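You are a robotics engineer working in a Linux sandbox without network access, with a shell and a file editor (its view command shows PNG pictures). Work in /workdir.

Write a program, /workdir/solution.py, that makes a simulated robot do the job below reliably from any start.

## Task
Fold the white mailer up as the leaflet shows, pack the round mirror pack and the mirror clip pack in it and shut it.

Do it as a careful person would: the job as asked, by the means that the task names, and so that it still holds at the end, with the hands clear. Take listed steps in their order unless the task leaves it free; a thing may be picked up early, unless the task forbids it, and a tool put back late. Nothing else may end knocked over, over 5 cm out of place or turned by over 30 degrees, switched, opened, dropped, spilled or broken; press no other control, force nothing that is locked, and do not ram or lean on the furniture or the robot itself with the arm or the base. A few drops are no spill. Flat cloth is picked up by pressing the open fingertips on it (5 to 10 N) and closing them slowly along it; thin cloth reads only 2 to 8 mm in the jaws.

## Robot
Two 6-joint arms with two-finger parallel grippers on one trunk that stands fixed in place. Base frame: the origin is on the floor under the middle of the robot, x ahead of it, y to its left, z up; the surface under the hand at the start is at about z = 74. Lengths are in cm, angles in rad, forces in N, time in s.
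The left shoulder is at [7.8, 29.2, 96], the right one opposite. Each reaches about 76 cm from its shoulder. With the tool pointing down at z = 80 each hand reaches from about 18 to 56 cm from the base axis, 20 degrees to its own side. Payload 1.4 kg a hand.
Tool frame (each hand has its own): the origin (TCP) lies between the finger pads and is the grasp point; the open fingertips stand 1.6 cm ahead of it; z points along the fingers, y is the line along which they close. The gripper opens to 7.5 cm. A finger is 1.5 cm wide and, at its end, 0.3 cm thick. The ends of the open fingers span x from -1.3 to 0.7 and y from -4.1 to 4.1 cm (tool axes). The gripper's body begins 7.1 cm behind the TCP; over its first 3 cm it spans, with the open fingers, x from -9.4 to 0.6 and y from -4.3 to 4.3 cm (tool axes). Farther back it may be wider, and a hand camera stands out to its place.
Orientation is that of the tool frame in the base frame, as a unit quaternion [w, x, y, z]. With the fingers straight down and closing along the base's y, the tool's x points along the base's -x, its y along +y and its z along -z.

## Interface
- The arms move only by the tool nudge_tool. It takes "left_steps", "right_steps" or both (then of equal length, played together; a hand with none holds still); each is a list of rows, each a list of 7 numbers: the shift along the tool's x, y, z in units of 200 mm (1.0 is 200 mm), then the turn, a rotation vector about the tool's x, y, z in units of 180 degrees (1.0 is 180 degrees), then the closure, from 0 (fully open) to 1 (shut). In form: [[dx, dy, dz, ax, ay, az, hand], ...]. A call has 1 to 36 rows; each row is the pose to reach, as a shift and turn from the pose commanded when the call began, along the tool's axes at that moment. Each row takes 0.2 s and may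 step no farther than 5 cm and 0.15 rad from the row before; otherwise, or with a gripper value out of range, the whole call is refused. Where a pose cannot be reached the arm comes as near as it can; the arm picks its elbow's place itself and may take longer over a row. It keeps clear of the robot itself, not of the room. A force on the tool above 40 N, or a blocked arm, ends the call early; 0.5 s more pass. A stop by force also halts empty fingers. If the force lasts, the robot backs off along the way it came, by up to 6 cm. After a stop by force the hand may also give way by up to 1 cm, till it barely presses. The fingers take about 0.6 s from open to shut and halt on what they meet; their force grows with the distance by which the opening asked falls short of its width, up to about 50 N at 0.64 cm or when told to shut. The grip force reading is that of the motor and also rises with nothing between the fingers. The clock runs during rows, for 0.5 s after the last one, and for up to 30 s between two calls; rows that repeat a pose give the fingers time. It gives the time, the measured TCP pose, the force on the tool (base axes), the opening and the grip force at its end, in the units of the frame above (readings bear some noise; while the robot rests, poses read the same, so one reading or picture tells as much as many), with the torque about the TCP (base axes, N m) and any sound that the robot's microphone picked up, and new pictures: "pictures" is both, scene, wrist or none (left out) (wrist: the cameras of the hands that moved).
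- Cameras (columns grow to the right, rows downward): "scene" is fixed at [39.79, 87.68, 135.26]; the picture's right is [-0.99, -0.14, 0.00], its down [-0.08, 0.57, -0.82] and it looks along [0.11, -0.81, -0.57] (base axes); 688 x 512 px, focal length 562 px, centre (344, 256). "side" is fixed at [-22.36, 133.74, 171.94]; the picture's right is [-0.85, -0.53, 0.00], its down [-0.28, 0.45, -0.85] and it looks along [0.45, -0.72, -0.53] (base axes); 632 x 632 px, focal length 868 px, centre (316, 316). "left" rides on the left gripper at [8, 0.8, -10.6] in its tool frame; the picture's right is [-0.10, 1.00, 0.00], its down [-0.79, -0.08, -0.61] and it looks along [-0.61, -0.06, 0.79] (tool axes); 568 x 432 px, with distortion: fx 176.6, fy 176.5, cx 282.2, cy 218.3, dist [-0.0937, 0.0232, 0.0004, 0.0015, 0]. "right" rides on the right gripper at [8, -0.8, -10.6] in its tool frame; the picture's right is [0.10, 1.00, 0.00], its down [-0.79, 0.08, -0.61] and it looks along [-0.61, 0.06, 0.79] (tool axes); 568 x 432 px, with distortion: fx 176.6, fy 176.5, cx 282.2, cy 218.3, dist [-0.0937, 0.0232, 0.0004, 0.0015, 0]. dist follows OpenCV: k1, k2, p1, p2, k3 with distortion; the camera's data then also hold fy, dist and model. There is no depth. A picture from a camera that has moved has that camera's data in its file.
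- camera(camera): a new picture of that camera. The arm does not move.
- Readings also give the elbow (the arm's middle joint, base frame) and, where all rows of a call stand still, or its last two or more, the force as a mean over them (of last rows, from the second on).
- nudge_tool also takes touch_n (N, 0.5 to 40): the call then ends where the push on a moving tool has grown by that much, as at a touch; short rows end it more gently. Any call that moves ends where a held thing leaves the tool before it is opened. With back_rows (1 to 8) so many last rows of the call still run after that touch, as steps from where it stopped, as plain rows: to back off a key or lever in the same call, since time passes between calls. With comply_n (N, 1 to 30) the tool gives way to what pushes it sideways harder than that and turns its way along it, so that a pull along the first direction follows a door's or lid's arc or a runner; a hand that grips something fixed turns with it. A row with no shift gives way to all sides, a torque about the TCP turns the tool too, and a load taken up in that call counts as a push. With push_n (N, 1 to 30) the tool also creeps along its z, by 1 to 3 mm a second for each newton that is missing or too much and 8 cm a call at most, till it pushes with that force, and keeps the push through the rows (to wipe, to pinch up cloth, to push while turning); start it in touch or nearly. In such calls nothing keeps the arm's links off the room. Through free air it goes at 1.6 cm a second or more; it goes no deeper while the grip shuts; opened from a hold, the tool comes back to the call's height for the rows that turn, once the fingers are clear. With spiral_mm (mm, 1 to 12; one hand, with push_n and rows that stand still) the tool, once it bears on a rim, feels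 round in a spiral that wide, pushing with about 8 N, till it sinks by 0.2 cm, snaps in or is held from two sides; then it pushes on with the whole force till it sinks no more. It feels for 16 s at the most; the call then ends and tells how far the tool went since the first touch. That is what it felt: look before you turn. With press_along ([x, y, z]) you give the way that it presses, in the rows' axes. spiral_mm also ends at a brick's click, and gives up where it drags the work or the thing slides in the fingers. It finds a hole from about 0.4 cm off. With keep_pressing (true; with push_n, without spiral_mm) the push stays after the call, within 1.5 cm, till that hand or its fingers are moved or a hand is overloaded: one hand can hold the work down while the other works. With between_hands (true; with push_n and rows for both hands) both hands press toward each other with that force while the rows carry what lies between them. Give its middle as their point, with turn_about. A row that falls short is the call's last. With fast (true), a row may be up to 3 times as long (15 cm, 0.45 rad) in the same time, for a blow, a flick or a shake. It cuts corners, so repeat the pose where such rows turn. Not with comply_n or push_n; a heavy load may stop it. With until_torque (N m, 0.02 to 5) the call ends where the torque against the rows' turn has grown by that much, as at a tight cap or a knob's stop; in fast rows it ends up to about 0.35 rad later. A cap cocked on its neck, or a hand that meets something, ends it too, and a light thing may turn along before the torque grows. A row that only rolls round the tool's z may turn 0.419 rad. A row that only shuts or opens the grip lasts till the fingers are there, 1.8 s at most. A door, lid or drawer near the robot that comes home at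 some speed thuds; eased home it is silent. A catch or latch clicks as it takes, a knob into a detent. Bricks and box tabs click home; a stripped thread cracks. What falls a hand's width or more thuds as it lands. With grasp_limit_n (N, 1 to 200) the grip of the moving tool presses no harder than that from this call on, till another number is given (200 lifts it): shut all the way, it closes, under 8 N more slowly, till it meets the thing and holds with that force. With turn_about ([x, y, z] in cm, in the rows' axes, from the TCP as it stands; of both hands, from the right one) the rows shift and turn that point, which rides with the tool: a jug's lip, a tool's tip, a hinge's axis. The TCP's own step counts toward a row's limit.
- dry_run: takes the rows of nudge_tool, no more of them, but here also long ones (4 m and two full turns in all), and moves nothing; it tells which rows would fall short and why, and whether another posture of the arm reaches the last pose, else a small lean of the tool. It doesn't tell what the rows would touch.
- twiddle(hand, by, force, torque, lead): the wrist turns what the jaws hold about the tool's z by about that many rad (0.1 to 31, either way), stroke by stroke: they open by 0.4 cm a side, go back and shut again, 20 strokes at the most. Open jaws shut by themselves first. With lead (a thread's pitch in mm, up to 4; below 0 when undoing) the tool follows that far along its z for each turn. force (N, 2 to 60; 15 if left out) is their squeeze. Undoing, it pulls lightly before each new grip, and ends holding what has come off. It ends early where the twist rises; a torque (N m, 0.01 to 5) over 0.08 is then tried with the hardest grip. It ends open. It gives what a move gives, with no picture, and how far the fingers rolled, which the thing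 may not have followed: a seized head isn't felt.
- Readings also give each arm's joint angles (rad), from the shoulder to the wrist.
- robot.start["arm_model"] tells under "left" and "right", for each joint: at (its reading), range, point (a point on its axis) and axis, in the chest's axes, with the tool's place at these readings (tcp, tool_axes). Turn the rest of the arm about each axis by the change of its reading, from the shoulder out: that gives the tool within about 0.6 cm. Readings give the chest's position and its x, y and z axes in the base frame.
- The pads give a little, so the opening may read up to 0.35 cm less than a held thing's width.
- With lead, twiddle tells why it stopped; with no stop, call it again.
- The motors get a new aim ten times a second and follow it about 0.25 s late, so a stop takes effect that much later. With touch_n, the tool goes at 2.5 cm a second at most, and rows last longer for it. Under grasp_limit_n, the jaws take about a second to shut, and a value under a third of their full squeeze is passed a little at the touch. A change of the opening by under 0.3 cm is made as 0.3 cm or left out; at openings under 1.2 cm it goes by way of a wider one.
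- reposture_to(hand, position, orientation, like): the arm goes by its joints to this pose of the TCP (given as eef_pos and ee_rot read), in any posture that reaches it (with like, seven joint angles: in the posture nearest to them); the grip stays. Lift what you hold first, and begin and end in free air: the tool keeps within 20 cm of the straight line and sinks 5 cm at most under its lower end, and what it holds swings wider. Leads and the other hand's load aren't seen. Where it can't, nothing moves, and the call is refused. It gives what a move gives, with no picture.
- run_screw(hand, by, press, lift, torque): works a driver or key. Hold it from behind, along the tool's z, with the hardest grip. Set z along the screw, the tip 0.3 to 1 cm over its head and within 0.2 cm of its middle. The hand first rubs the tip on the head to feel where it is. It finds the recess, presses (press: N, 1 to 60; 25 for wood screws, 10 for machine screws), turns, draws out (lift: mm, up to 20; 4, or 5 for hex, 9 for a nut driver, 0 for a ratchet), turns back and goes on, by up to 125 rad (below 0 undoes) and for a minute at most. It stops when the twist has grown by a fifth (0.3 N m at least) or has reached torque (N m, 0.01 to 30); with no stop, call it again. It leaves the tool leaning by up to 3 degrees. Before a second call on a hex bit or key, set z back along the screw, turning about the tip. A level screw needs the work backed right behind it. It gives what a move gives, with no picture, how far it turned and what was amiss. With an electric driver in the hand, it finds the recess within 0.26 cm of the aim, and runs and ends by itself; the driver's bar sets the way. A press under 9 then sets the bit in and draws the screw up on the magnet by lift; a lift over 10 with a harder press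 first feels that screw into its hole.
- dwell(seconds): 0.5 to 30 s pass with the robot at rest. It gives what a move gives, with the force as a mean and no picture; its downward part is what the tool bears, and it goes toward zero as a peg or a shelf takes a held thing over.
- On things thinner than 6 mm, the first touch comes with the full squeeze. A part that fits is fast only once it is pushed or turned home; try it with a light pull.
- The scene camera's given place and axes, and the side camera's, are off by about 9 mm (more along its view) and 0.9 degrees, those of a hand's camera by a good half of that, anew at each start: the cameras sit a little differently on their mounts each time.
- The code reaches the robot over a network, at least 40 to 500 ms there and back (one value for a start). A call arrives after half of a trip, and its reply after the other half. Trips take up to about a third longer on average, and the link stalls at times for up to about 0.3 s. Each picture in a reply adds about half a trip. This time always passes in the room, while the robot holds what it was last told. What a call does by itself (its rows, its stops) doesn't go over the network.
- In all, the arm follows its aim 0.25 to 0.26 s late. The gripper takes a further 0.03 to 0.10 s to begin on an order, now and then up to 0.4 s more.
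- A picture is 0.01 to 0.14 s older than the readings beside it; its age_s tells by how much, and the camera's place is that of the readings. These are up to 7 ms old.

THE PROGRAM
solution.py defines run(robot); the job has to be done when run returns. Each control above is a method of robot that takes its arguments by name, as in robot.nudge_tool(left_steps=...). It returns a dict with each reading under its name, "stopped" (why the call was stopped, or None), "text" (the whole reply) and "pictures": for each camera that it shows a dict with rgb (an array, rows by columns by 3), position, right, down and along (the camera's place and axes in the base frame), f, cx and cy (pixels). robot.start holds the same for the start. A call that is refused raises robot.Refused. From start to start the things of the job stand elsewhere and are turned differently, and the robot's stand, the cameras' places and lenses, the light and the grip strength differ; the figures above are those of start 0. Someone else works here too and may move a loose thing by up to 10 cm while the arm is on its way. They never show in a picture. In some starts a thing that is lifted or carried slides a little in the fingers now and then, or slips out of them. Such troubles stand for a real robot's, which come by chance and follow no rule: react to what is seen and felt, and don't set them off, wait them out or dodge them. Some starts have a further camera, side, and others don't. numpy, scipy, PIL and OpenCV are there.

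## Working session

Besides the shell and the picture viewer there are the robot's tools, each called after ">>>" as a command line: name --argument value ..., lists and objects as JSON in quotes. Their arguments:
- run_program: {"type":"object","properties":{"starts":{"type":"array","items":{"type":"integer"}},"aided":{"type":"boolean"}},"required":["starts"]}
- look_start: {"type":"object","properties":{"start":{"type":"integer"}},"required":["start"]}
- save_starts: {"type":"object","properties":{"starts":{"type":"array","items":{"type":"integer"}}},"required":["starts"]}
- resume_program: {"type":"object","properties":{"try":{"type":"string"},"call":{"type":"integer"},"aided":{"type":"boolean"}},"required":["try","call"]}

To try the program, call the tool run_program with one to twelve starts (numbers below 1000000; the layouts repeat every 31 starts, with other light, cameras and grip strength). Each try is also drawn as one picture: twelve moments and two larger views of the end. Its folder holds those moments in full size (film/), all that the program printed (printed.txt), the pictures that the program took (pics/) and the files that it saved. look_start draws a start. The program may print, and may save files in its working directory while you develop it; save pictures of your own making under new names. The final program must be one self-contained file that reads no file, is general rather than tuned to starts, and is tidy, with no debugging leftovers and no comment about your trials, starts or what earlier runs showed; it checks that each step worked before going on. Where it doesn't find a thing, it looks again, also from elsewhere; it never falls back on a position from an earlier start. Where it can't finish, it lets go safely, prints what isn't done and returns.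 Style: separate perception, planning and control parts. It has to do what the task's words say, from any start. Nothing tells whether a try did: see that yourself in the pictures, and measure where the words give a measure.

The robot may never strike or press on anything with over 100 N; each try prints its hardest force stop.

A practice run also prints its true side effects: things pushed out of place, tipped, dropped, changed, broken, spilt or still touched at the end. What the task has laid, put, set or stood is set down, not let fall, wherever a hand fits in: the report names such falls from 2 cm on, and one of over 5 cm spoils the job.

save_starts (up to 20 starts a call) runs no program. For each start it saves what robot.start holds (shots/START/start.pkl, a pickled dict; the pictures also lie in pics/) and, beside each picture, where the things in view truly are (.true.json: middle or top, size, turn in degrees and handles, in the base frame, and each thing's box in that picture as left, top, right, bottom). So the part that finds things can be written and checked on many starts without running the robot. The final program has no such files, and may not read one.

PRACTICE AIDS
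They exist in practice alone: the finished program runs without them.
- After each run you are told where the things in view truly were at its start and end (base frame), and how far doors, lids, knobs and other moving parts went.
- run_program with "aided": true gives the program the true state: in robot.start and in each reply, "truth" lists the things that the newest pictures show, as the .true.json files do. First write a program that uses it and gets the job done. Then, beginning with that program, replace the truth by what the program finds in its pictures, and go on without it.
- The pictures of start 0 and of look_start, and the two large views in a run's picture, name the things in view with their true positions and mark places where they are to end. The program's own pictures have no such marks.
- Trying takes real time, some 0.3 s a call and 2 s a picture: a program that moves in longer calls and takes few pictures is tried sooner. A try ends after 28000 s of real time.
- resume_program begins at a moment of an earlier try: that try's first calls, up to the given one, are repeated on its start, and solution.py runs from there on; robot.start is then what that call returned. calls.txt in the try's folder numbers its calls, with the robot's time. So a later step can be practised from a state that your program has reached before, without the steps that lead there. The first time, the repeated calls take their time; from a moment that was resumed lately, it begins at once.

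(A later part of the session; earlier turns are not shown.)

View /workdir/v/a.png

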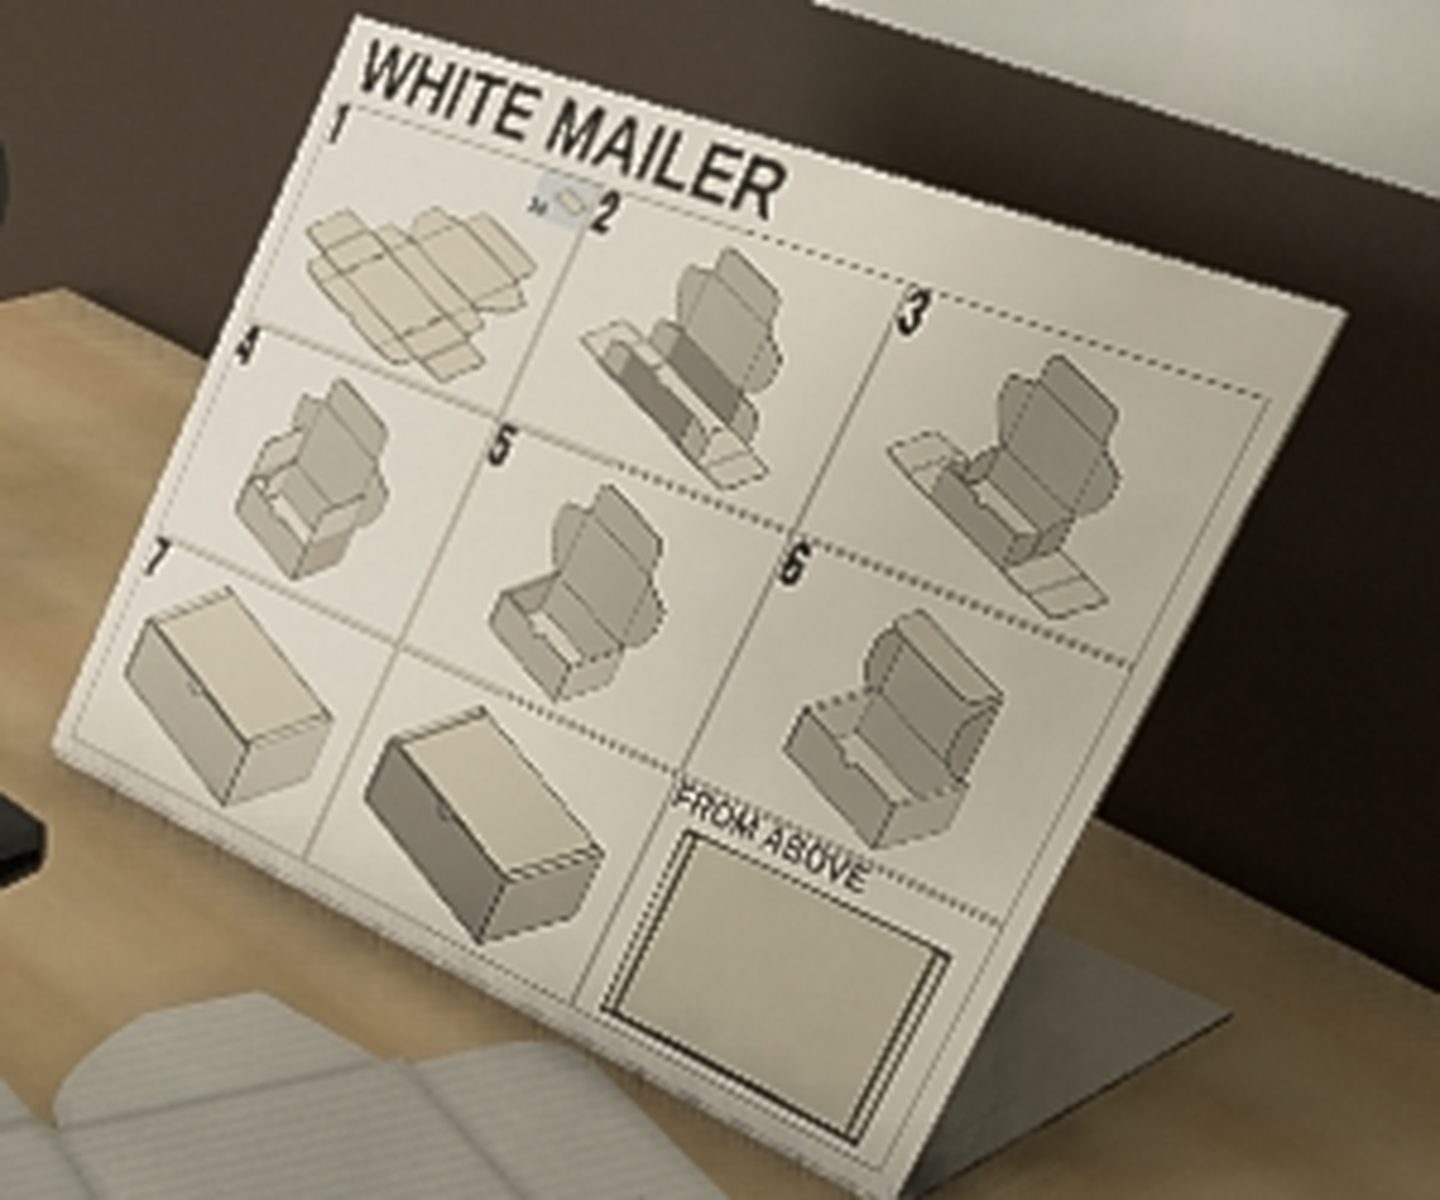

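View /workdir/v/b.png

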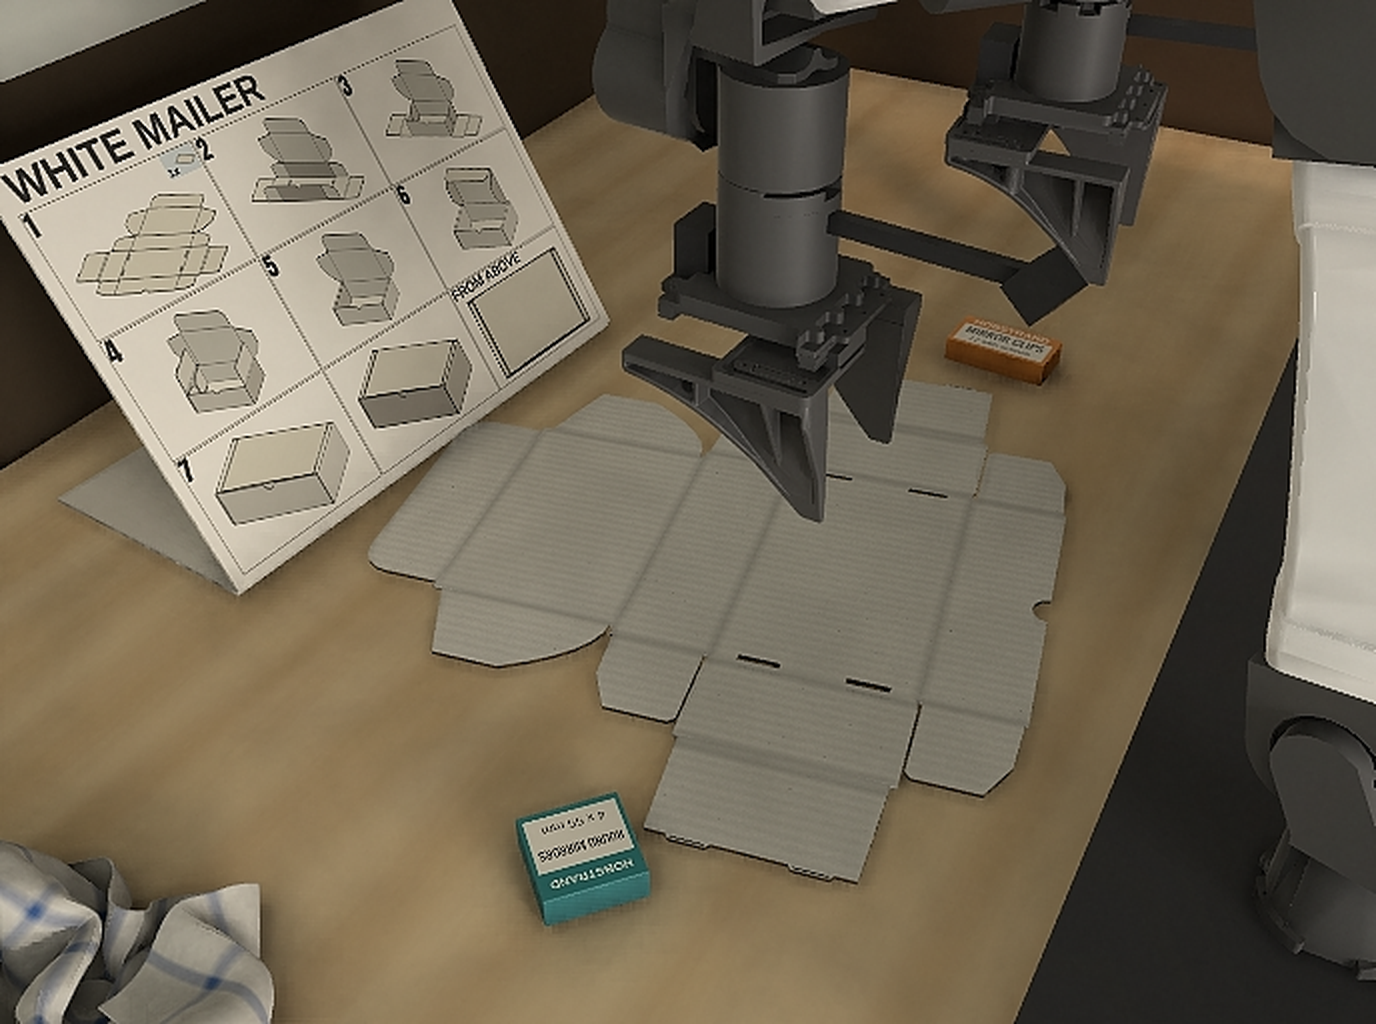

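View /workdir/v/c.png

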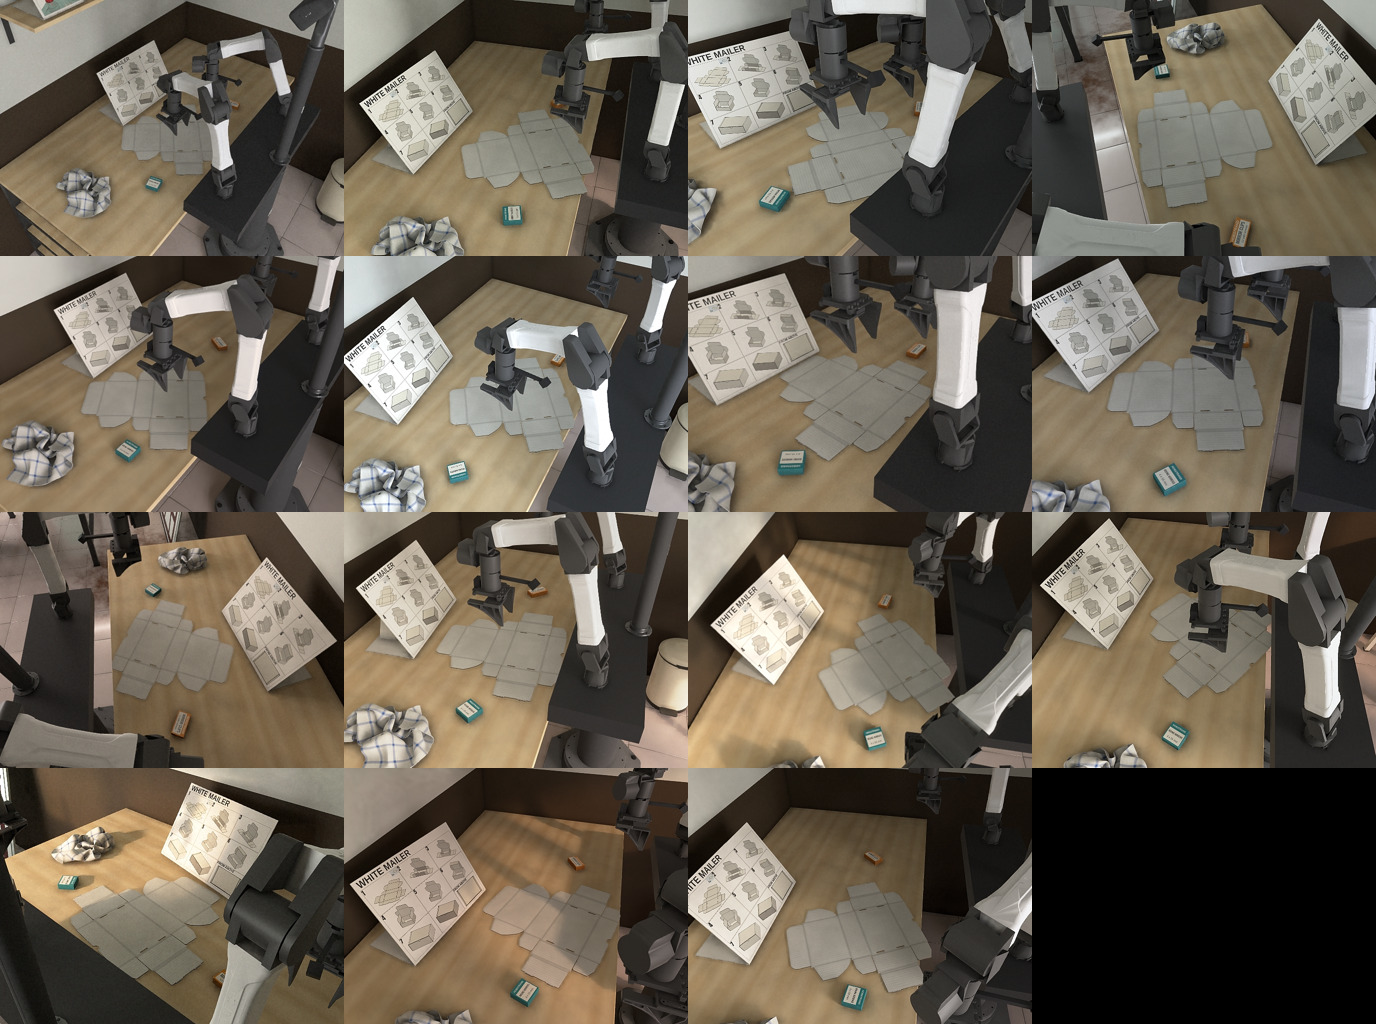

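```bash
cd /workdir
cat > solution.py <<'EOF'
import numpy as np, os, sys, time
from scipy.spatial.transform import Rotation as Rot
def Rq(q): return Rot.from_quat([q[1],q[2],q[3],q[0]]).as_matrix()
def run(robot):
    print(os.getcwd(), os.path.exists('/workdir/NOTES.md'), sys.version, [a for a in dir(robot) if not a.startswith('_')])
    print(robot.start.keys())
    t0=time.time()
    r=robot.nudge_tool(left_steps=[[0,0,0,0,0,0,0]]*2)
    print(r['text'], time.time()-t0); print(r.keys())
    t0=time.time()
    r=robot.nudge_tool(left_steps=[[0,0,0.1*i,0,0,0,0] for i in range(1,8)],right_steps=[[0,0,0.1*i,0,0,0,1] for i in range(1,8)],pictures='both')
    print(r['text'], time.time()-t0); print(r.keys(), r['pictures'].keys())
    print(r.get('truth'))
    r=robot.dwell(seconds=1); print(r['text'])
    r=robot.dry_run(left_steps=[[-2,0,0,0,0,0,0]]); print(r['text'], r.keys())
    r=robot.nudge_tool(right_steps=[[0,0,0.05*i,0,0,0,1] for i in range(1,12)],touch_n=3)
    print(r['text']); print(r['stopped'])
    r=robot.nudge_tool(right_steps=[[0,0,0,0,0,0,1]]*2)
    print(r['text']); print(r['stopped'])
    r=robot.nudge_tool(right_steps=[[0,0,-0.1,0,0,0,1]]*2)
    print(r['text']); print(r['stopped'])
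    t0=time.time()
    r=robot.camera(camera='side'); print(r['text'], r.keys(), time.time()-t0)
    print(r.get('truth'))
EOF
```

```text
(no output)
```

>>> run_program --starts '[15]' --aided true

```text
start 15: the program ran to its end; ended at 11 s after 8 calls; force stops 0; side effects: none; picture: runs/003_start15/film.png
truly, at the start (base frame, cm): white mailer middle [38.0, 7.3, 74.1], turned -79.0 degrees; round mirror pack middle [40.7, 36.6, 75.0], turned 49.0 degrees; white mailer inside top [38.4, 7.4, 74.3], turned -79.0 degrees; mirror clip pack middle [38.1, -23.8, 75.0], turned 177.0 degrees; white mailer left outer wall middle [35.3, 21.2, 74.1], turned to 0.0 degrees (shut 90.0, open 0.0); white mailer left wall top middle [34.6, 24.8, 74.1], turned to 0.0 degrees (shut 90.0, open 0.0); white mailer left inner wall middle [33.8, 28.4, 74.1], turned to 0.0 degrees (shut 90.0, open 0.0); white mailer left front ear middle [25.7, 18.6, 74.1], turned to -0.0 degrees (shut 90.0, open 0.0); white mailer right front ear middle [31.0, -7.9, 74.1], turned to -0.0 degrees (shut 90.0, open 0.0); white mailer left back ear middle [45.1, 22.4, 74.1], turned to 0.0 degrees (shut 90.0, open 0.0); white mailer front wall middle [28.2, 5.3, 74.1], turned to 0.0 degrees (shut 90.0, open 0.0); white mailer right outer wall middle [40.8, -6.6, 74.1], turned to 0.0 degrees (shut 90.0, open 0.0); white mailer right wall top middle [41.5, -10.3, 74.1], turned to 0.0 degrees (shut 90.0, open 0.0); white mailer back wall middle [47.9, 9.2, 74.1], turned to -0.0 degrees (shut 90.0, open 0.0); white mailer right inner wall middle [42.2, -13.8, 74.1], turned to 0.0 degrees (shut 90.0, open 0.0); white mailer left lid wing middle [55.2, 23.2, 74.1], turned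 to 0.0 degrees (shut 90.0, open 0.0)
truly, at the end (base frame, cm): white mailer middle [38.0, 7.3, 74.2], turned -79.0 degrees; round mirror pack middle [40.7, 36.6, 75.0], turned 49.0 degrees; white mailer inside top [38.4, 7.4, 74.3], turned -79.0 degrees; mirror clip pack middle [38.1, -23.8, 75.0], turned 177.0 degrees; white mailer right front ear middle [31.0, -7.9, 74.2], turned to 0.0 degrees (shut 90.0, open 0.0); white mailer left outer wall middle [35.3, 21.2, 74.2], turned to -0.0 degrees (shut 90.0, open 0.0); white mailer left wall top middle [34.6, 24.8, 74.2], turned to -0.0 degrees (shut 90.0, open 0.0); white mailer left inner wall middle [33.8, 28.4, 74.2], turned to -0.0 degrees (shut 90.0, open 0.0); white mailer front wall middle [28.2, 5.3, 74.2], turned to -0.0 degrees (shut 90.0, open 0.0); white mailer left front ear middle [25.7, 18.6, 74.2], turned to -0.0 degrees (shut 90.0, open 0.0); white mailer left back ear middle [45.1, 22.4, 74.2], turned to -0.0 degrees (shut 90.0, open 0.0); white mailer right outer wall middle [40.8, -6.6, 74.2], turned to 0.0 degrees (shut 90.0, open 0.0); white mailer right wall top middle [41.5, -10.3, 74.2], turned to -0.0 degrees (shut 90.0, open 0.0); white mailer right inner wall middle [42.2, -13.8, 74.2], turned to -0.0 degrees (shut 90.0, open 0.0); white mailer back wall middle [47.9, 9.2, 74.1], turned to 0.0 degrees (shut 90.0, open 0.0); white mailer left lid wing middle [55.2, 23.2, 74.1], turned to -0.0 degrees (shut 90.0, open 0.0)
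truly, parts that move: white mailer left outer wall turns from 90 (shut) to 0 (open) degrees: 0 at the start, 0 to 0 on the way, -0 at the end; white mailer left wall top turns from 90 (shut) to 0 (open) degrees: 0 at the start, 0 to 0 on the way, -0 at the end; white mailer left inner wall turns from 90 (shut) to 0 (open) degrees: 0 at the start, 0 to 0 on the way, -0 at the end; white mailer left front ear turns from 90 (shut) to 0 (open) degrees: -0 at the start, -0 to -0 on the way, -0 at the end; white mailer right front ear turns from 90 (shut) to 0 (open) degrees: -0 at the start, -0 to -0 on the way, 0 at the end; white mailer left back ear turns from 90 (shut) to 0 (open) degrees: 0 at the start, 0 to 0 on the way, -0 at the end; white mailer front wall turns from 90 (shut) to 0 (open) degrees: 0 at the start, 0 to 0 on the way, -0 at the end; white mailer right outer wall turns from 90 (shut) to 0 (open) degrees: 0 at the start, 0 to 0 on the way, 0 at the end
3.8, 75.0], 'size': [8.4, 4.4, 2.0], 'yaw': 177.0, 'tilt': 0, 'foot_top_z': [74.0, 76.0]}, {'name': 'white mailer right front ear', 'centre': [31.0, -7.9, 74.2], 'handles': [[31.8, -10.2, 74.2]], 'moves': 'turns', 'axis': [-0.98, -0.19, 0.0], 'pivot': [30.2, -5.0, 74.2], 'now': 0.0, 'shut_open': [90.0, 0.0]}, {'name': 'white mailer left outer wall', 'centre': [35.3, 21.2, 74.2], 'moves': 'turns', 'axis': [0.98, 0.19, 0.0], 'pivot': [35.9, 17.9, 74.2], 'now': -0.0, 'shut_open': [90.0, 0.0]}, {'name': 'white mailer left wall top', 'centre': [34.6, 24.8, 74.2], 'moves': 'turns', 'axis': [0.98, 0.19, 0.0], 'pivot': [34.6, 24.5, 74.2], 'now': -0.0, 'shut_open': [90.0, 0.0]}, {'name': 'white mailer left inner wall', 'centre': [33.8, 28.4, 74.2], 'handles': [[33.4, 30.9, 74.2]], 'moves': 'turns', 'axis': [0.98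, 0.19, 0.0], 'pivot': [34.5, 25.1, 74.2], 'now': -0.0, 'shut_open': [90.0, 0.0]}, {'name': 'white mailer front wall', 'centre': [28.2, 5.3, 74.2], 'moves': 'turns', 'axis': [-0.19, 0.98, 0.0], 'pivot': [31.5, 6.0, 74.2], 'now': -0.0, 'shut_open': [90.0, 0.0]}, {'name': 'white mailer left front ear', 'centre': [25.7, 18.6, 74.2], 'handles': [[25.6, 21.1, 74.2]], 'moves': 'turns', 'axis': [0.98, 0.19, 0.0], 'pivot': [26.1, 15.6, 74.2], 'now': -0.0, 'shut_open': [90.0, 0.0]}, {'name': 'white mailer left back ear', 'centre': [45.1, 22.4, 74.2], 'handles': [[44.2, 24.8, 74.2]], 'moves': 'turns', 'axis': [0.98, 0.19, 0.0], 'pivot': [45.9, 19.5, 74.2], 'now': -0.0, 'shut_open': [90.0, 0.0]}, {'name': 'white mailer right outer wall', 'centre': [40.8, -6.6, 74.2], 'moves': 'turns', 'axis': [-0.98, -0.19, 0.0], 'pivot': [40.1, -3.3, 74.2], 'now': 0.0, 'shut_open': [90.0, 0.0]}, {'name': 'white mailer right wall top', 'centre': [41.5, -10.3, 74.2], 'moves': 'turns', 'axis': [-0.98, -0.19, 0.0], 'pivot': [41.5, -9.9, 74.2], 'now': -0.0, 'shut_open': [90.0, 0.0]}, {'name': 'white mailer right inner wall', 'centre': [42.2, -13.8, 74.2], 'handles': [[42.7, -16.3, 74.2]], 'moves': 'turns', 'axis': [-0.98, -0.19, 0.0], 'pivot': [41.6, -10.6, 74.2], 'now': -0.0, 'shut_open': [90.0, 0.0]}, {'name': 'white mailer back wall', 'centre': [47.9, 9.2, 74.1], 'moves': 'turns', 'axis': [0.19, -0.98, 0.0], 'pivot': [44.6, 8.6, 74.2], 'now': 0.0, 'shut_open': [90.0, 0.0]}, {'name': 'white mailer left lid wing', 'centre': [55.2, 23.2, 74.1], 'handles': [[56.1, 25.9, 74.1]], 'moves': 'turns', 'axis': [0.98, 0.19, 0.0], 'pivot': [55.4, 20.6, 74.1], 'now': -0.0, 'shut_open': [90.0, 0.0]}]
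```

```bash
cd /workdir; ls -R runs/003_start15; cut -c1-600 runs/003_start15/printed.txt | grep -v -e 'chest' -e elbow | head -150; cat runs/003_start15/calls.txt | cut -c1-300
```

```text
runs/003_start15:
calls.txt
film
film.png
pics
printed.txt
solution.py

runs/003_start15/film:
00_0s.png
01_0s.png
02_3s.png
03_3s.png
04_3s.png
05_3s.png
06_9s.png
07_9s.png
08_9s.png
09_9s.png
10_11s.png
11_11s.png

runs/003_start15/pics:
000_left.json
000_left.png
000_right.json
000_right.png
000_scene.json
000_scene.png
000_side.json
000_side.png
002_left.json
002_left.png
002_right.json
002_right.png
002_scene.json
002_scene.png
009_side.json
009_side.png
/workdir/runs/003_start15 True 3.13.15 (main, Aug  5 2026, 12:25:43) [GCC 15.3.0] ['Refused', 'start']
t: 1.0
left_eef_pos: [33.07, 21.68, 95.16]
left_ee_rot: [0.002, 0.003, 1.0, 0.002]
left_wrist_force: [1.0, 0.2, 0.1]
left_mean force: [-0.09, 0.4, 0.01]
left_ft_torque: [0.0, 0.0, -0.01]
left_opening: 7.5
left_grasp_force: 0.0
left_joint angles: [0.262, 0.206, 0.0, 1.71, 1.222, 1.576, 0.255]
right_eef_pos: [27.09, -3.91, 97.31]
right_ee_rot: [0.006, -0.006, 1.0, -0.002]
right_wrist_force: [-0.1, -0.8, -0.3]
right_mean force: [-0.18, -0.01, -0.11]
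right_ft_torque: [-0.02, -0.01, 0.01]
right_opening: 7.5
right_grasp_force: 0.1
right_joint angles: [0.803, 0.354, 0.0, 1.433, 1.349, 1.581, 0.791]
left joints allow a turn about the tool's z of: [2.443, -1.745]
t: 3.0
left_eef_pos: [33.25, 21.54, 81.71]
left_ee_rot: [-0.001, 0.004, 1.0, 0.003]
left_wrist_force: [0.5, -0.1, 0.9]
left_ft_torque: [0.0, 0.08, -0.02]
left_opening: 7.5
left_grasp_force: 0.1
left_joint angles: [0.265, 0.4, 0.0, 2.03, 0.716, 1.576, 0.257]
right_eef_pos: [27.2, -3.87, 84.0]
right_ee_rot: [0.005, -0.004, 1.0, -0.002]
right_wrist_force: [-0.5, 2.1, 0.5]
right_ft_torque: [-0.02, 0.07, -0.06]
right_opening: 0.0
right_grasp_force: 45.8
right_joint angles: [0.801, 0.473, 0.0, 1.808, 0.859, 1.581, 0.792]
left joints allow a turn about the tool's z of: [2.443, -1.745]
right joints allow a turn about the tool's z of: [1.222, -2.967]
[{'name': 'white mailer', 'centre': [38.0, 7.3, 74.1], 'size': [21.6, 13.3, 0.3], 'yaw': -79.0, 'tilt': 0, 'foot_top_z': [74.0, 74.3]}, {'name': 'round mirror pack', 'centre': [40.7, 36.6, 75.0], 'size': [5.8, 5.8, 2.1], 'yaw': 49.0, 'tilt': 0, 'foot_top_z': [74.0, 76.1]}, {'name': 'white mailer inside', 'top': [38.4, 7.4, 74.3], 'size': [17.2, 10.6], 'yaw': -79.0}, {'name': 'mirror clip pack', 'centre': [38.1, -23.8, 75.0], 'size': [8.4, 4.4, 2.0], 'yaw': 177.0, 'tilt': 0, 'foot_top_z': [74.0, 76.0]}, {'name': 'white mailer left outer wall', 'centre': [35.3, 21.2, 74.1], 'moves': 'turns', 'ax
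t: 4.7
left_eef_pos: [33.71, 21.41, 81.59]
left_ee_rot: [0.009, 0.003, 1.0, 0.0]
left_wrist_force: [0.7, 0.4, 1.5]
left_mean force: [0.53, 0.28, 2.02]
left_ft_torque: [-0.01, 0.05, -0.03]
left_opening: 7.5
left_grasp_force: 0.0
left_joint angles: [0.265, 0.4, 0.0, 2.03, 0.695, 1.576, 0.257]
right_eef_pos: [27.45, -3.56, 83.91]
right_ee_rot: [0.011, -0.004, 1.0, 0.004]
right_wrist_force: [0.4, 1.7, 0.8]
right_mean force: [0.28, 1.08, 2.02]
right_ft_torque: [-0.06, 0.03, -0.03]
right_opening: 0.0
right_grasp_force: 45.8
right_joint angles: [0.801, 0.473, 0.0, 1.81, 0.838, 1.581, 0.792]
left hand would fall short: row 1 (row 1: joint 4 at its end (1 is at the shoulder); short by 19.0 cm and 0.0 rad; no clear posture reaches the last pose from here) dict_keys(['stopped', 'text', 'left hand would fall short', 'truth', 'pictures'])
t: 9.1
left_eef_pos: [33.69, 21.44, 81.59]
left_ee_rot: [0.009, 0.003, 1.0, 0.0]
left_wrist_force: [-0.6, 1.0, 0.1]
left_ft_torque: [0.02, -0.02, -0.01]
left_opening: 7.5
left_grasp_force: 0.1
left_joint angles: [0.264, 0.4, 0.0, 2.032, 0.695, 1.576, 0.257]
right_eef_pos: [27.58, -3.56, 76.07]
right_ee_rot: [0.011, -0.005, 1.0, 0.004]
right_wrist_force: [0.5, 0.4, 2.1]
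right_ft_torque: [0.01, -0.05, 0.0]
right_opening: 0.0
right_grasp_force: 45.9
right_joint angles: [0.799, 0.646, 0.0, 1.901, 0.576, 1.581, 0.789]
right joints allow a turn about the tool's z of: [1.222, -2.967]
stopped in row 10 (right hand): the force on the tool changed by as much as was asked; the commanded pose now lies on the row's line, as far along as the tool got
stopped in row 10 (right hand): the force on the tool changed by as much as was asked; the commanded pose now lies on the row's line, as far along as the tool got
t: 10.1
left_eef_pos: [33.68, 21.44, 81.59]
left_ee_rot: [0.009, 0.003, 1.0, 0.0]
left_wrist_force: [0.6, 0.3, -0.5]
left_mean force: [0.03, 0.28, 0.08]
left_ft_torque: [0.03, 0.02, -0.04]
left_opening: 7.5
left_grasp_force: 0.0
left_joint angles: [0.264, 0.4, 0.0, 2.032, 0.695, 1.576, 0.257]
right_eef_pos: [27.58, -3.56, 76.09]
right_ee_rot: [0.011, -0.005, 1.0, 0.004]
right_wrist_force: [0.2, 0.0, 1.1]
right_mean force: [0.03, 0.39, 1.5]
right_ft_torque: [0.02, -0.04, 0.01]
right_opening: 0.0
right_grasp_force: 45.4
right_joint angles: [0.799, 0.644, 0.0, 1.901, 0.576, 1.581, 0.789]
right joints allow a turn about the tool's z of: [1.222, -2.967]
None
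t: 11.1
left_eef_pos: [33.68, 21.44, 81.59]
left_ee_rot: [0.009, 0.003, 1.0, 0.0]
left_wrist_force: [-0.1, 0.4, -0.9]
left_ft_torque: [0.04, 0.03, 0.01]
left_opening: 7.5
left_grasp_force: 0.0
left_joint angles: [0.264, 0.4, 0.0, 2.032, 0.695, 1.576, 0.257]
right_eef_pos: [27.19, -3.97, 77.2]
right_ee_rot: [0.004, -0.005, 1.0, -0.003]
right_wrist_force: [-0.7, -0.3, -2.4]
right_ft_torque: [0.04, -0.07, -0.02]
right_opening: 0.0
right_grasp_force: 46.2
right_joint angles: [0.799, 0.614, 0.0, 1.899, 0.625, 1.581, 0.789]
right joints allow a turn about the tool's z of: [1.222, -2.967]
None
taken dict_keys(['stopped', 'text', 'taken', 'truth', 'pictures']) 0.46645593643188477
[{'name': 'white mailer', 'centre': [38.0, 7.3, 74.2], 'size': [21.6, 13.3, 0.3], 'yaw': -79.0, 'tilt': 0, 'foot_top_z': [74.0, 74.3]}, {'name': 'round mirror pack', 'centre': [40.7, 36.6, 75.0], 'size': [5.8, 5.8, 2.1], 'yaw': 49.0, 'tilt': 0, 'foot_top_z': [74.0, 76.1]}, {'name': 'white mailer inside', 'top': [38.4, 7.4, 74.3], 'size': [17.2, 10.6], 'yaw': -79.0}, {'name': 'mirror clip pack', 'centre': [38.1, -23.8, 75.0], 'size': [8.4, 4.4, 2.0], 'yaw': 177.0, 'tilt': 0, 'foot_top_z': [74.0, 76.0]}, {'name': 'white mailer right front ear', 'centre': [31.0, -7.9, 74.2], 'handles': [[31.8, -1
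1 1.0 s nudge_tool
2 3.0 s nudge_tool
3 4.7 s dwell
4 4.7 s dry_run
5 9.1 s nudge_tool
6 10.1 s nudge_tool
7 11.1 s nudge_tool
8 11.1 s camera
```

View /workdir/runs/003_start15/film.png

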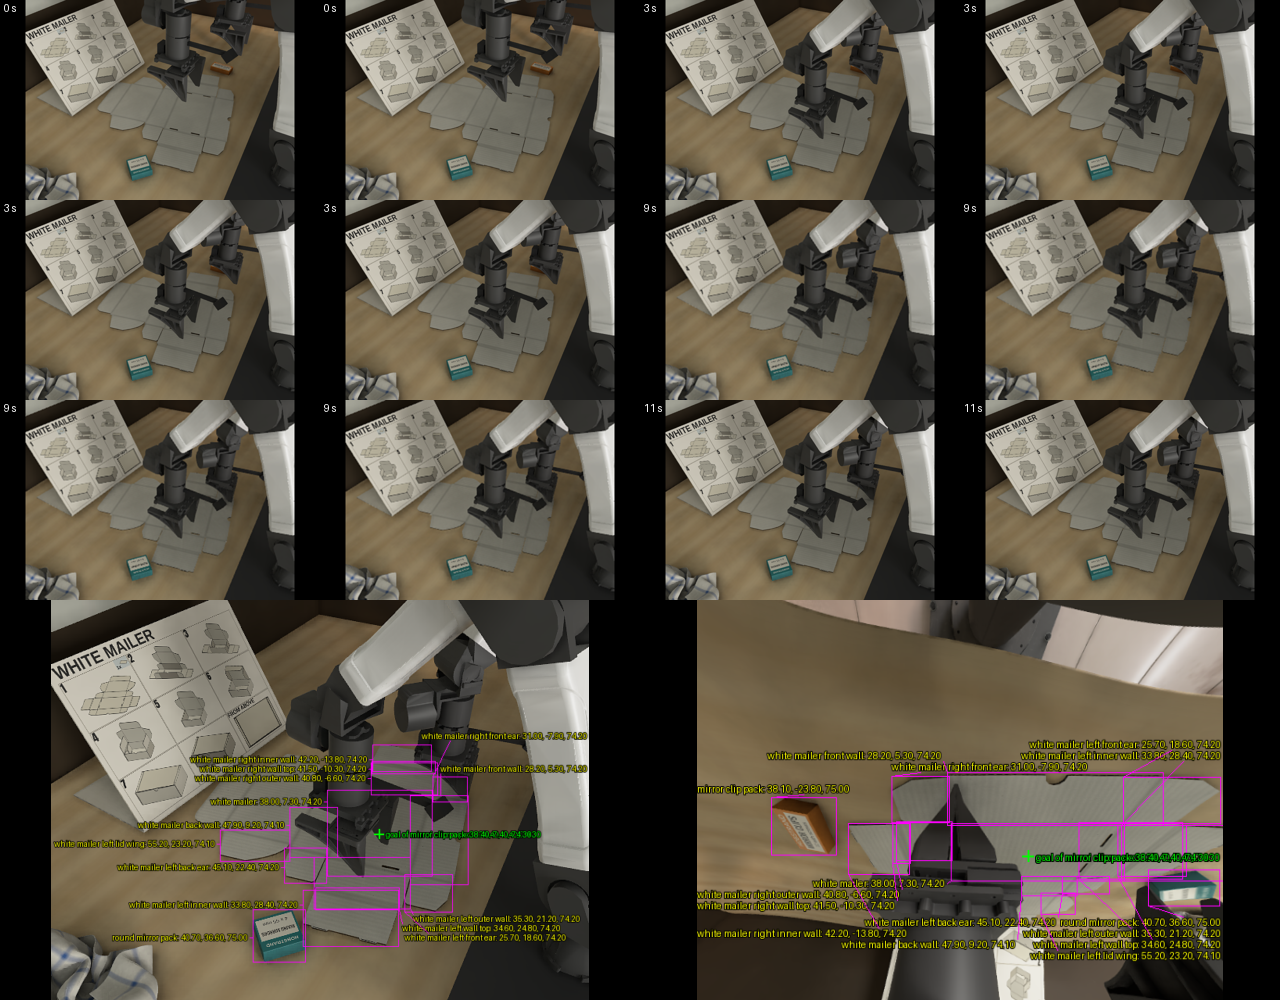

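```bash
cd /workdir
cat > dev.py <<'EOF'
import numpy as np, pickle, os, json
from scipy.spatial.transform import Rotation as Rot
from PIL import Image
np.set_printoptions(precision=2, suppress=True, linewidth=200)
def Rq(q): return Rot.from_quat([q[1],q[2],q[3],q[0]]).as_matrix()
def qR(R):
    x,y,z,w=Rot.from_matrix(R).as_quat(); return [float(w),float(x),float(y),float(z)]
def rv(v): return Rot.from_rotvec(v).as_matrix()
def Rx(d): return rv([np.radians(d),0,0])
def Ry(d): return rv([0,np.radians(d),0])
def Rz(d): return rv([0,0,np.radians(d)])
def T(R=np.eye(3),p=(0,0,0)):
    M=np.eye(4); M[:3,:3]=R; M[:3,3]=p; return M
def inv(M): return T(M[:3,:3].T,-M[:3,:3].T@M[:3,3])
def ap(M,p): return np.asarray(p,float)@M[:3,:3].T+M[:3,3]
def log(R): return Rot.from_matrix(R).as_rotvec()
DOWN=np.diag([-1.,1,-1])
TIP=np.array([-0.3,0,1.6])
def at(p,R,pt=TIP): return T(R,np.asarray(p,float)-R@np.asarray(pt,float))
def lerp(A,B,s,pt=TIP):
    R=A[:3,:3]@rv(s*log(A[:3,:3].T@B[:3,:3]))
    return at((1-s)*ap(A,pt)+s*ap(B,pt),R,pt)
class Kin:
    def __init__(s,m,chest):
        k=[0,1,3,4,5,6]
        s.q0=np.array(m['at'])[k]; s.rng=np.array(m['range'])[k]; s.pt=np.array(m['point'])[k]+chest
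        s.ax=np.array(m['axis'])[k]; s.ax/=np.linalg.norm(s.ax,axis=1)[:,None]
        s.M=T(Rot.from_matrix(np.array(m['tool_axes']).T).as_matrix(),np.array(m['tcp'])+chest)
    def fk(s,q,full=False):
        G=np.eye(4); P=[];A=[]
        for i in range(6):
            P.append(ap(G,s.pt[i])); A.append(G[:3,:3]@s.ax[i])
            R=rv(s.ax[i]*(q[i]-s.q0[i])); G=G@T(R,s.pt[i]-R@s.pt[i])
        M=G@s.M
        return (M,np.array(P),np.array(A)) if full else M
    def jac(s,q):
        M,P,A=s.fk(q,True); return M,np.vstack([np.cross(A,M[:3,3]-P).T,A.T])
    def ik(s,M,q=None,n=40):
        q=np.array(s.q0 if q is None else q,float); W=np.array([1,1,1,20,20,20.])
        for _ in range(n):
            C,J=s.jac(q); e=np.r_[M[:3,3]-C[:3,3],log(M[:3,:3]@C[:3,:3].T)]*W
            if np.abs(e).max()<.005: break
            J=J*W[:,None]; d=np.linalg.solve(J.T@J+.5*np.eye(6),J.T@e); d*=min(1,.4/np.abs(d).max())
            q=np.clip(q+d,s.rng[:,0],s.rng[:,1])
        return q,float(np.linalg.norm(e))
H=('left','right')
class Bot:
    def __init__(s,robot,state=None):
        s.r=robot; s.last=robot.start; s.f=open('log.txt','w'); s.n=0; s.hist=[]
        if state is None:
            s.kin={h:Kin(robot.start['arm_model'][h],np.array(robot.start['chest position'])) for h in H}
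            s.cmd={h:s.meas(h) for h in H}; s.grip={h:0. for h in H}; s.mem={}
        else:
            s.kin,s.cmd,s.grip,s.mem,s.n=pickle.load(open(state,'rb'))
    def log(s,*a): print(*a,file=s.f,flush=True)
    def mark(s,name):
        pickle.dump((s.kin,s.cmd,s.grip,s.mem,s.n),open(f'{name}.pkl','wb')); s.log('MARK',name,'call',s.n)
    def meas(s,h): return T(Rq(s.last[h+'_ee_rot']),s.last[h+'_eef_pos'])
    def q(s,h): return np.array(s.last[h+'_joint angles'])[[0,1,3,4,5,6]]
    def force(s,h): return np.array(s.last.get(h+'_mean force',s.last[h+'_wrist_force']))
    def call(s,name,**k):
        r=getattr(s.r,name)(**k); s.n+=1
        if 'left_eef_pos' in r:
            s.last=r
        if r['stopped']: s.log('  STOP',s.n,r['stopped'][:150])
        for l in r['text'].split('\n'):
            if 'sound' in l or 'heard' in l or 'short' in l or 'click' in l: s.log('  TEXT',s.n,l[:200])
        return r
    def go(s,left=None,right=None,step=2.5,turn=.12,hold=0,**kw):
        """each hand: a list of poses or (pose, grip)"""
        way={}
        for h,w in zip(H,(left,right)):
            if w is None: continue
            if not isinstance(w,list): w=[w]
            g=s.grip[h]; o=[(s.cmd[h],g)]
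            for x in w:
                if isinstance(x,tuple): g=x[1]; x=x[0]
                o.append((o[-1][0] if x is None else x,g))
            way[h]=o
        n=max(len(w) for w in way.values())
        for w in way.values(): w+= [w[-1]]*(n-len(w))
        rows={h:[] for h in way}
        for i in range(1,n):
            m=1
            for w in way.values():
                A,B=w[i-1][0],w[i][0]
                m=max(m,np.linalg.norm(A[:3,3]-B[:3,3])/step,np.linalg.norm(log(A[:3,:3].T@B[:3,:3]))/turn)
            m=int(np.ceil(m-1e-6))
            for h,w in way.items():
                for j in range(1,m+1): rows[h].append((lerp(w[i-1][0],w[i][0],j/m),w[i-1][1]+(w[i][1]-w[i-1][1])*j/m))
        for h in rows: rows[h]+=[rows[h][-1]]*hold
        N=len(next(iter(rows.values()))); pics=kw.pop('pictures',None)
        for a in range(0,N,36):
            k=dict(kw)
            for h in rows:
                I=inv(s.cmd[h]); k[h+'_steps']=[[*map(float,(I@M)[:3,3]/20),*map(float,log((I@M)[:3,:3])/np.pi),float(np.clip(g,0,1))] for M,g in rows[h][a:a+36]]
            if pics and a+36>=N: k['pictures']=pics
            r=s.call('nudge_tool',**k)
            if r['stopped'] and 'stopped in row' in r['stopped']:
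                i=int(r['stopped'].split('stopped in row')[1].split()[0].strip(':,'))-1+a
                for h in rows:
                    A=rows[h][i-1][0] if i>a else s.cmd[h]; B=rows[h][i][0]; d=B[:3,3]-A[:3,3]
                    u=(s.meas(h)[:3,3]-A[:3,3])@d/max(d@d,1e-9)
                    s.cmd[h]=lerp(A,B,u); s.grip[h]=rows[h][i][1]
                break
            for h in rows: s.cmd[h],s.grip[h]=rows[h][min(a+35,N-1)]
        s.hist.append((s.n,{h:(s.cmd[h].copy(),s.meas(h),s.q(h),s.force(h)) for h in H}))
        return r
    def settle(s,h,M,n=3,tol=.08,gain=1.):
        for _ in range(n):
            e=ap(M,TIP)-ap(s.meas(h),TIP)
            if np.linalg.norm(e)<tol: break
            s.go(**{h:T(p=gain*e)@s.cmd[h]})
    def snap(s,cam,name=None):
        r=s.call('camera',camera=cam); p=r['pictures'][cam]
        if name:
            Image.fromarray(p['rgb']).save(name+'.png')
            pickle.dump(dict(pic=p,truth=r.get('truth'),meas={h:s.meas(h) for h in H},q={h:s.q(h) for h in H},cmd=dict(s.cmd),open={h:s.last[h+'_opening'] for h in H}),open(name+'.pkl','wb'))
        return r
    def truth(s,cams=('side','scene')):
        t=s.mem.setdefault('truth',{}); new={}
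        for c in cams:
            for x in s.call('camera',camera=c)['truth']: new[x['name'].replace('white mailer ','')]=x
        t.update(new); return new
    def angles(s,tag='',cams=('side',)):
        t=s.truth(cams); m=t.get('white mailer',{})
        s.log(tag,s.n,m.get('centre'),m.get('yaw'),m.get('tilt'),{''.join(w[0] for w in k.split()):round(v['now']) for k,v in sorted(t.items()) if 'now' in v and abs(v['now'])>.9})
        return t
    def state(s,h,B=np.eye(4),tag=''):
        I=inv(B); s.log(tag,s.n,h,'cmd',ap(I@s.cmd[h],TIP),'meas',ap(I@s.meas(h),TIP),'rot',np.degrees(I[:3,:3]@log(s.meas(h)[:3,:3]@s.cmd[h][:3,:3].T)).round(1),'F',(I[:3,:3]@s.force(h)).round(1),'open',s.last[h+'_opening'])
def boxframe(truth):
    t={x['name']:x for x in truth}; m=t['white mailer']
    return T(Rz(m['yaw']+90),[m['centre'][0],m['centre'][1],74.])
EOF
cat > solution.py <<'EOF'
import sys; sys.path.insert(0,'/workdir')
from dev import *
def run(robot):
    b=Bot(robot); B=boxframe(robot.start['truth']); b.mem['B']=B
    b.go(right=at([30,-25,95],DOWN))
    for i,(yaw,g) in enumerate([(0,0),(0,1),(90,1),(90,0),(-90,0)]):
        b.go(left=(at([36,30,88],Rz(yaw)@DOWN),g),hold=2); b.snap('scene',f'g{i}'); b.snap('left',f'gl{i}')
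    b.go(left=(at([36,30,88],Rz(0)@DOWN),0))
    k=0
    for h,sg in (('left',1),('right',-1)):
        for p,yaw,tilt in [([38,7,90],0,0),([44,7,88],0,25),([50,9,90],0,25),([55,10,90],0,20),([38,7+sg*12,85],0,25),([38,7+sg*12,85],-sg*60,25),([38,7,80],-sg*60,0),([38,7,80],0,0),([28,7,80],0,0),([28,7,80],0,-30)]:
            b.go(**{h:at(p,Rz(yaw)@Ry(tilt)@DOWN)},hold=1); b.state(h); b.snap(h,f'b{k}'); k+=1
        b.go(**{h:[at([30,7,92],DOWN),at([30,sg*32,92],DOWN)]})
EOF
```

```text
(no output)
```

>>> run_program --starts '[15]' --aided true

```text
start 15: the program ran to its end; ended at 66 s after 59 calls; force stops 0; side effects: none; picture: runs/004_start15/film.png
truly, at the start (base frame, cm): white mailer middle [38.0, 7.3, 74.1], turned -79.0 degrees; round mirror pack middle [40.7, 36.6, 75.0], turned 49.0 degrees; white mailer inside top [38.4, 7.4, 74.3], turned -79.0 degrees; mirror clip pack middle [38.1, -23.8, 75.0], turned 177.0 degrees; white mailer left outer wall middle [35.3, 21.2, 74.1], turned to 0.0 degrees (shut 90.0, open 0.0); white mailer left wall top middle [34.6, 24.8, 74.1], turned to 0.0 degrees (shut 90.0, open 0.0); white mailer left inner wall middle [33.8, 28.4, 74.1], turned to 0.0 degrees (shut 90.0, open 0.0); white mailer left front ear middle [25.7, 18.6, 74.1], turned to -0.0 degrees (shut 90.0, open 0.0); white mailer right front ear middle [31.0, -7.9, 74.1], turned to -0.0 degrees (shut 90.0, open 0.0); white mailer left back ear middle [45.1, 22.4, 74.1], turned to 0.0 degrees (shut 90.0, open 0.0); white mailer front wall middle [28.2, 5.3, 74.1], turned to 0.0 degrees (shut 90.0, open 0.0); white mailer right outer wall middle [40.8, -6.6, 74.1], turned to 0.0 degrees (shut 90.0, open 0.0); white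 mailer right wall top middle [41.5, -10.3, 74.1], turned to 0.0 degrees (shut 90.0, open 0.0); white mailer back wall middle [47.9, 9.2, 74.1], turned to -0.0 degrees (shut 90.0, open 0.0); white mailer right inner wall middle [42.2, -13.8, 74.1], turned to 0.0 degrees (shut 90.0, open 0.0); white mailer left lid wing middle [55.2, 23.2, 74.1], turned to 0.0 degrees (shut 90.0, open 0.0)
truly, at the end (base frame, cm): white mailer middle [38.0, 7.3, 74.1], turned -79.0 degrees; round mirror pack middle [40.7, 36.6, 75.0], turned 49.0 degrees; white mailer inside top [38.4, 7.4, 74.3], turned -79.0 degrees; mirror clip pack middle [38.1, -23.8, 75.0], turned 177.0 degrees; white mailer front wall middle [28.2, 5.3, 74.1], turned to 0.0 degrees (shut 90.0, open 0.0); white mailer left inner wall middle [33.8, 28.4, 74.1], turned to 0.0 degrees (shut 90.0, open 0.0); white mailer left wall top middle [34.6, 24.8, 74.1], turned to 0.0 degrees (shut 90.0, open 0.0); white mailer left outer wall middle [35.3, 21.2, 74.1], turned to 0.0 degrees (shut 90.0, open 0.0); white mailer left front ear middle [25.7, 18.6, 74.1], turned to -0.0 degrees (shut 90.0, open 0.0); white mailer right front ear middle [31.0, -7.9, 74.1], turned to -0.0 degrees (shut 90.0, open 0.0); white mailer left back ear middle [45.1, 22.4, 74.1], turned to 0.0 degrees (shut 90.0, open 0.0); white mailer right outer wall middle [40.8, -6.6, 74.1], turned to 0.0 degrees (shut 90.0, open 0.0); white mailer right wall top middle [41.5, -10.3, 74.1], turned to 0.0 degrees (shut 90.0, open 0.0); white mailer back wall middle [47.9, 9.2, 74.1], turned to -0.0 degrees (shut 90.0, open 0.0); white mailer left lid wing middle [55.2, 23.2, 74.1], turned to 0.0 degrees (shut 90.0, open 0.0); white mailer right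 inner wall middle [42.2, -13.8, 74.1], turned to 0.0 degrees (shut 90.0, open 0.0)
truly, parts that move: white mailer left outer wall turns from 90 (shut) to 0 (open) degrees: 0 at the start, 0 to 0 on the way, 0 at the end; white mailer left wall top turns from 90 (shut) to 0 (open) degrees: 0 at the start, 0 to 0 on the way, 0 at the end; white mailer left inner wall turns from 90 (shut) to 0 (open) degrees: 0 at the start, 0 to 0 on the way, 0 at the end; white mailer left front ear turns from 90 (shut) to 0 (open) degrees: -0 at the start, -0 to -0 on the way, -0 at the end; white mailer right front ear turns from 90 (shut) to 0 (open) degrees: -0 at the start, -0 to -0 on the way, -0 at the end; white mailer left back ear turns from 90 (shut) to 0 (open) degrees: 0 at the start, 0 to 0 on the way, 0 at the end; white mailer front wall turns from 90 (shut) to 0 (open) degrees: 0 at the start, 0 to 0 on the way, 0 at the end; white mailer right outer wall turns from 90 (shut) to 0 (open) degrees: 0 at the start, 0 to 0 on the way, 0 at the end
```

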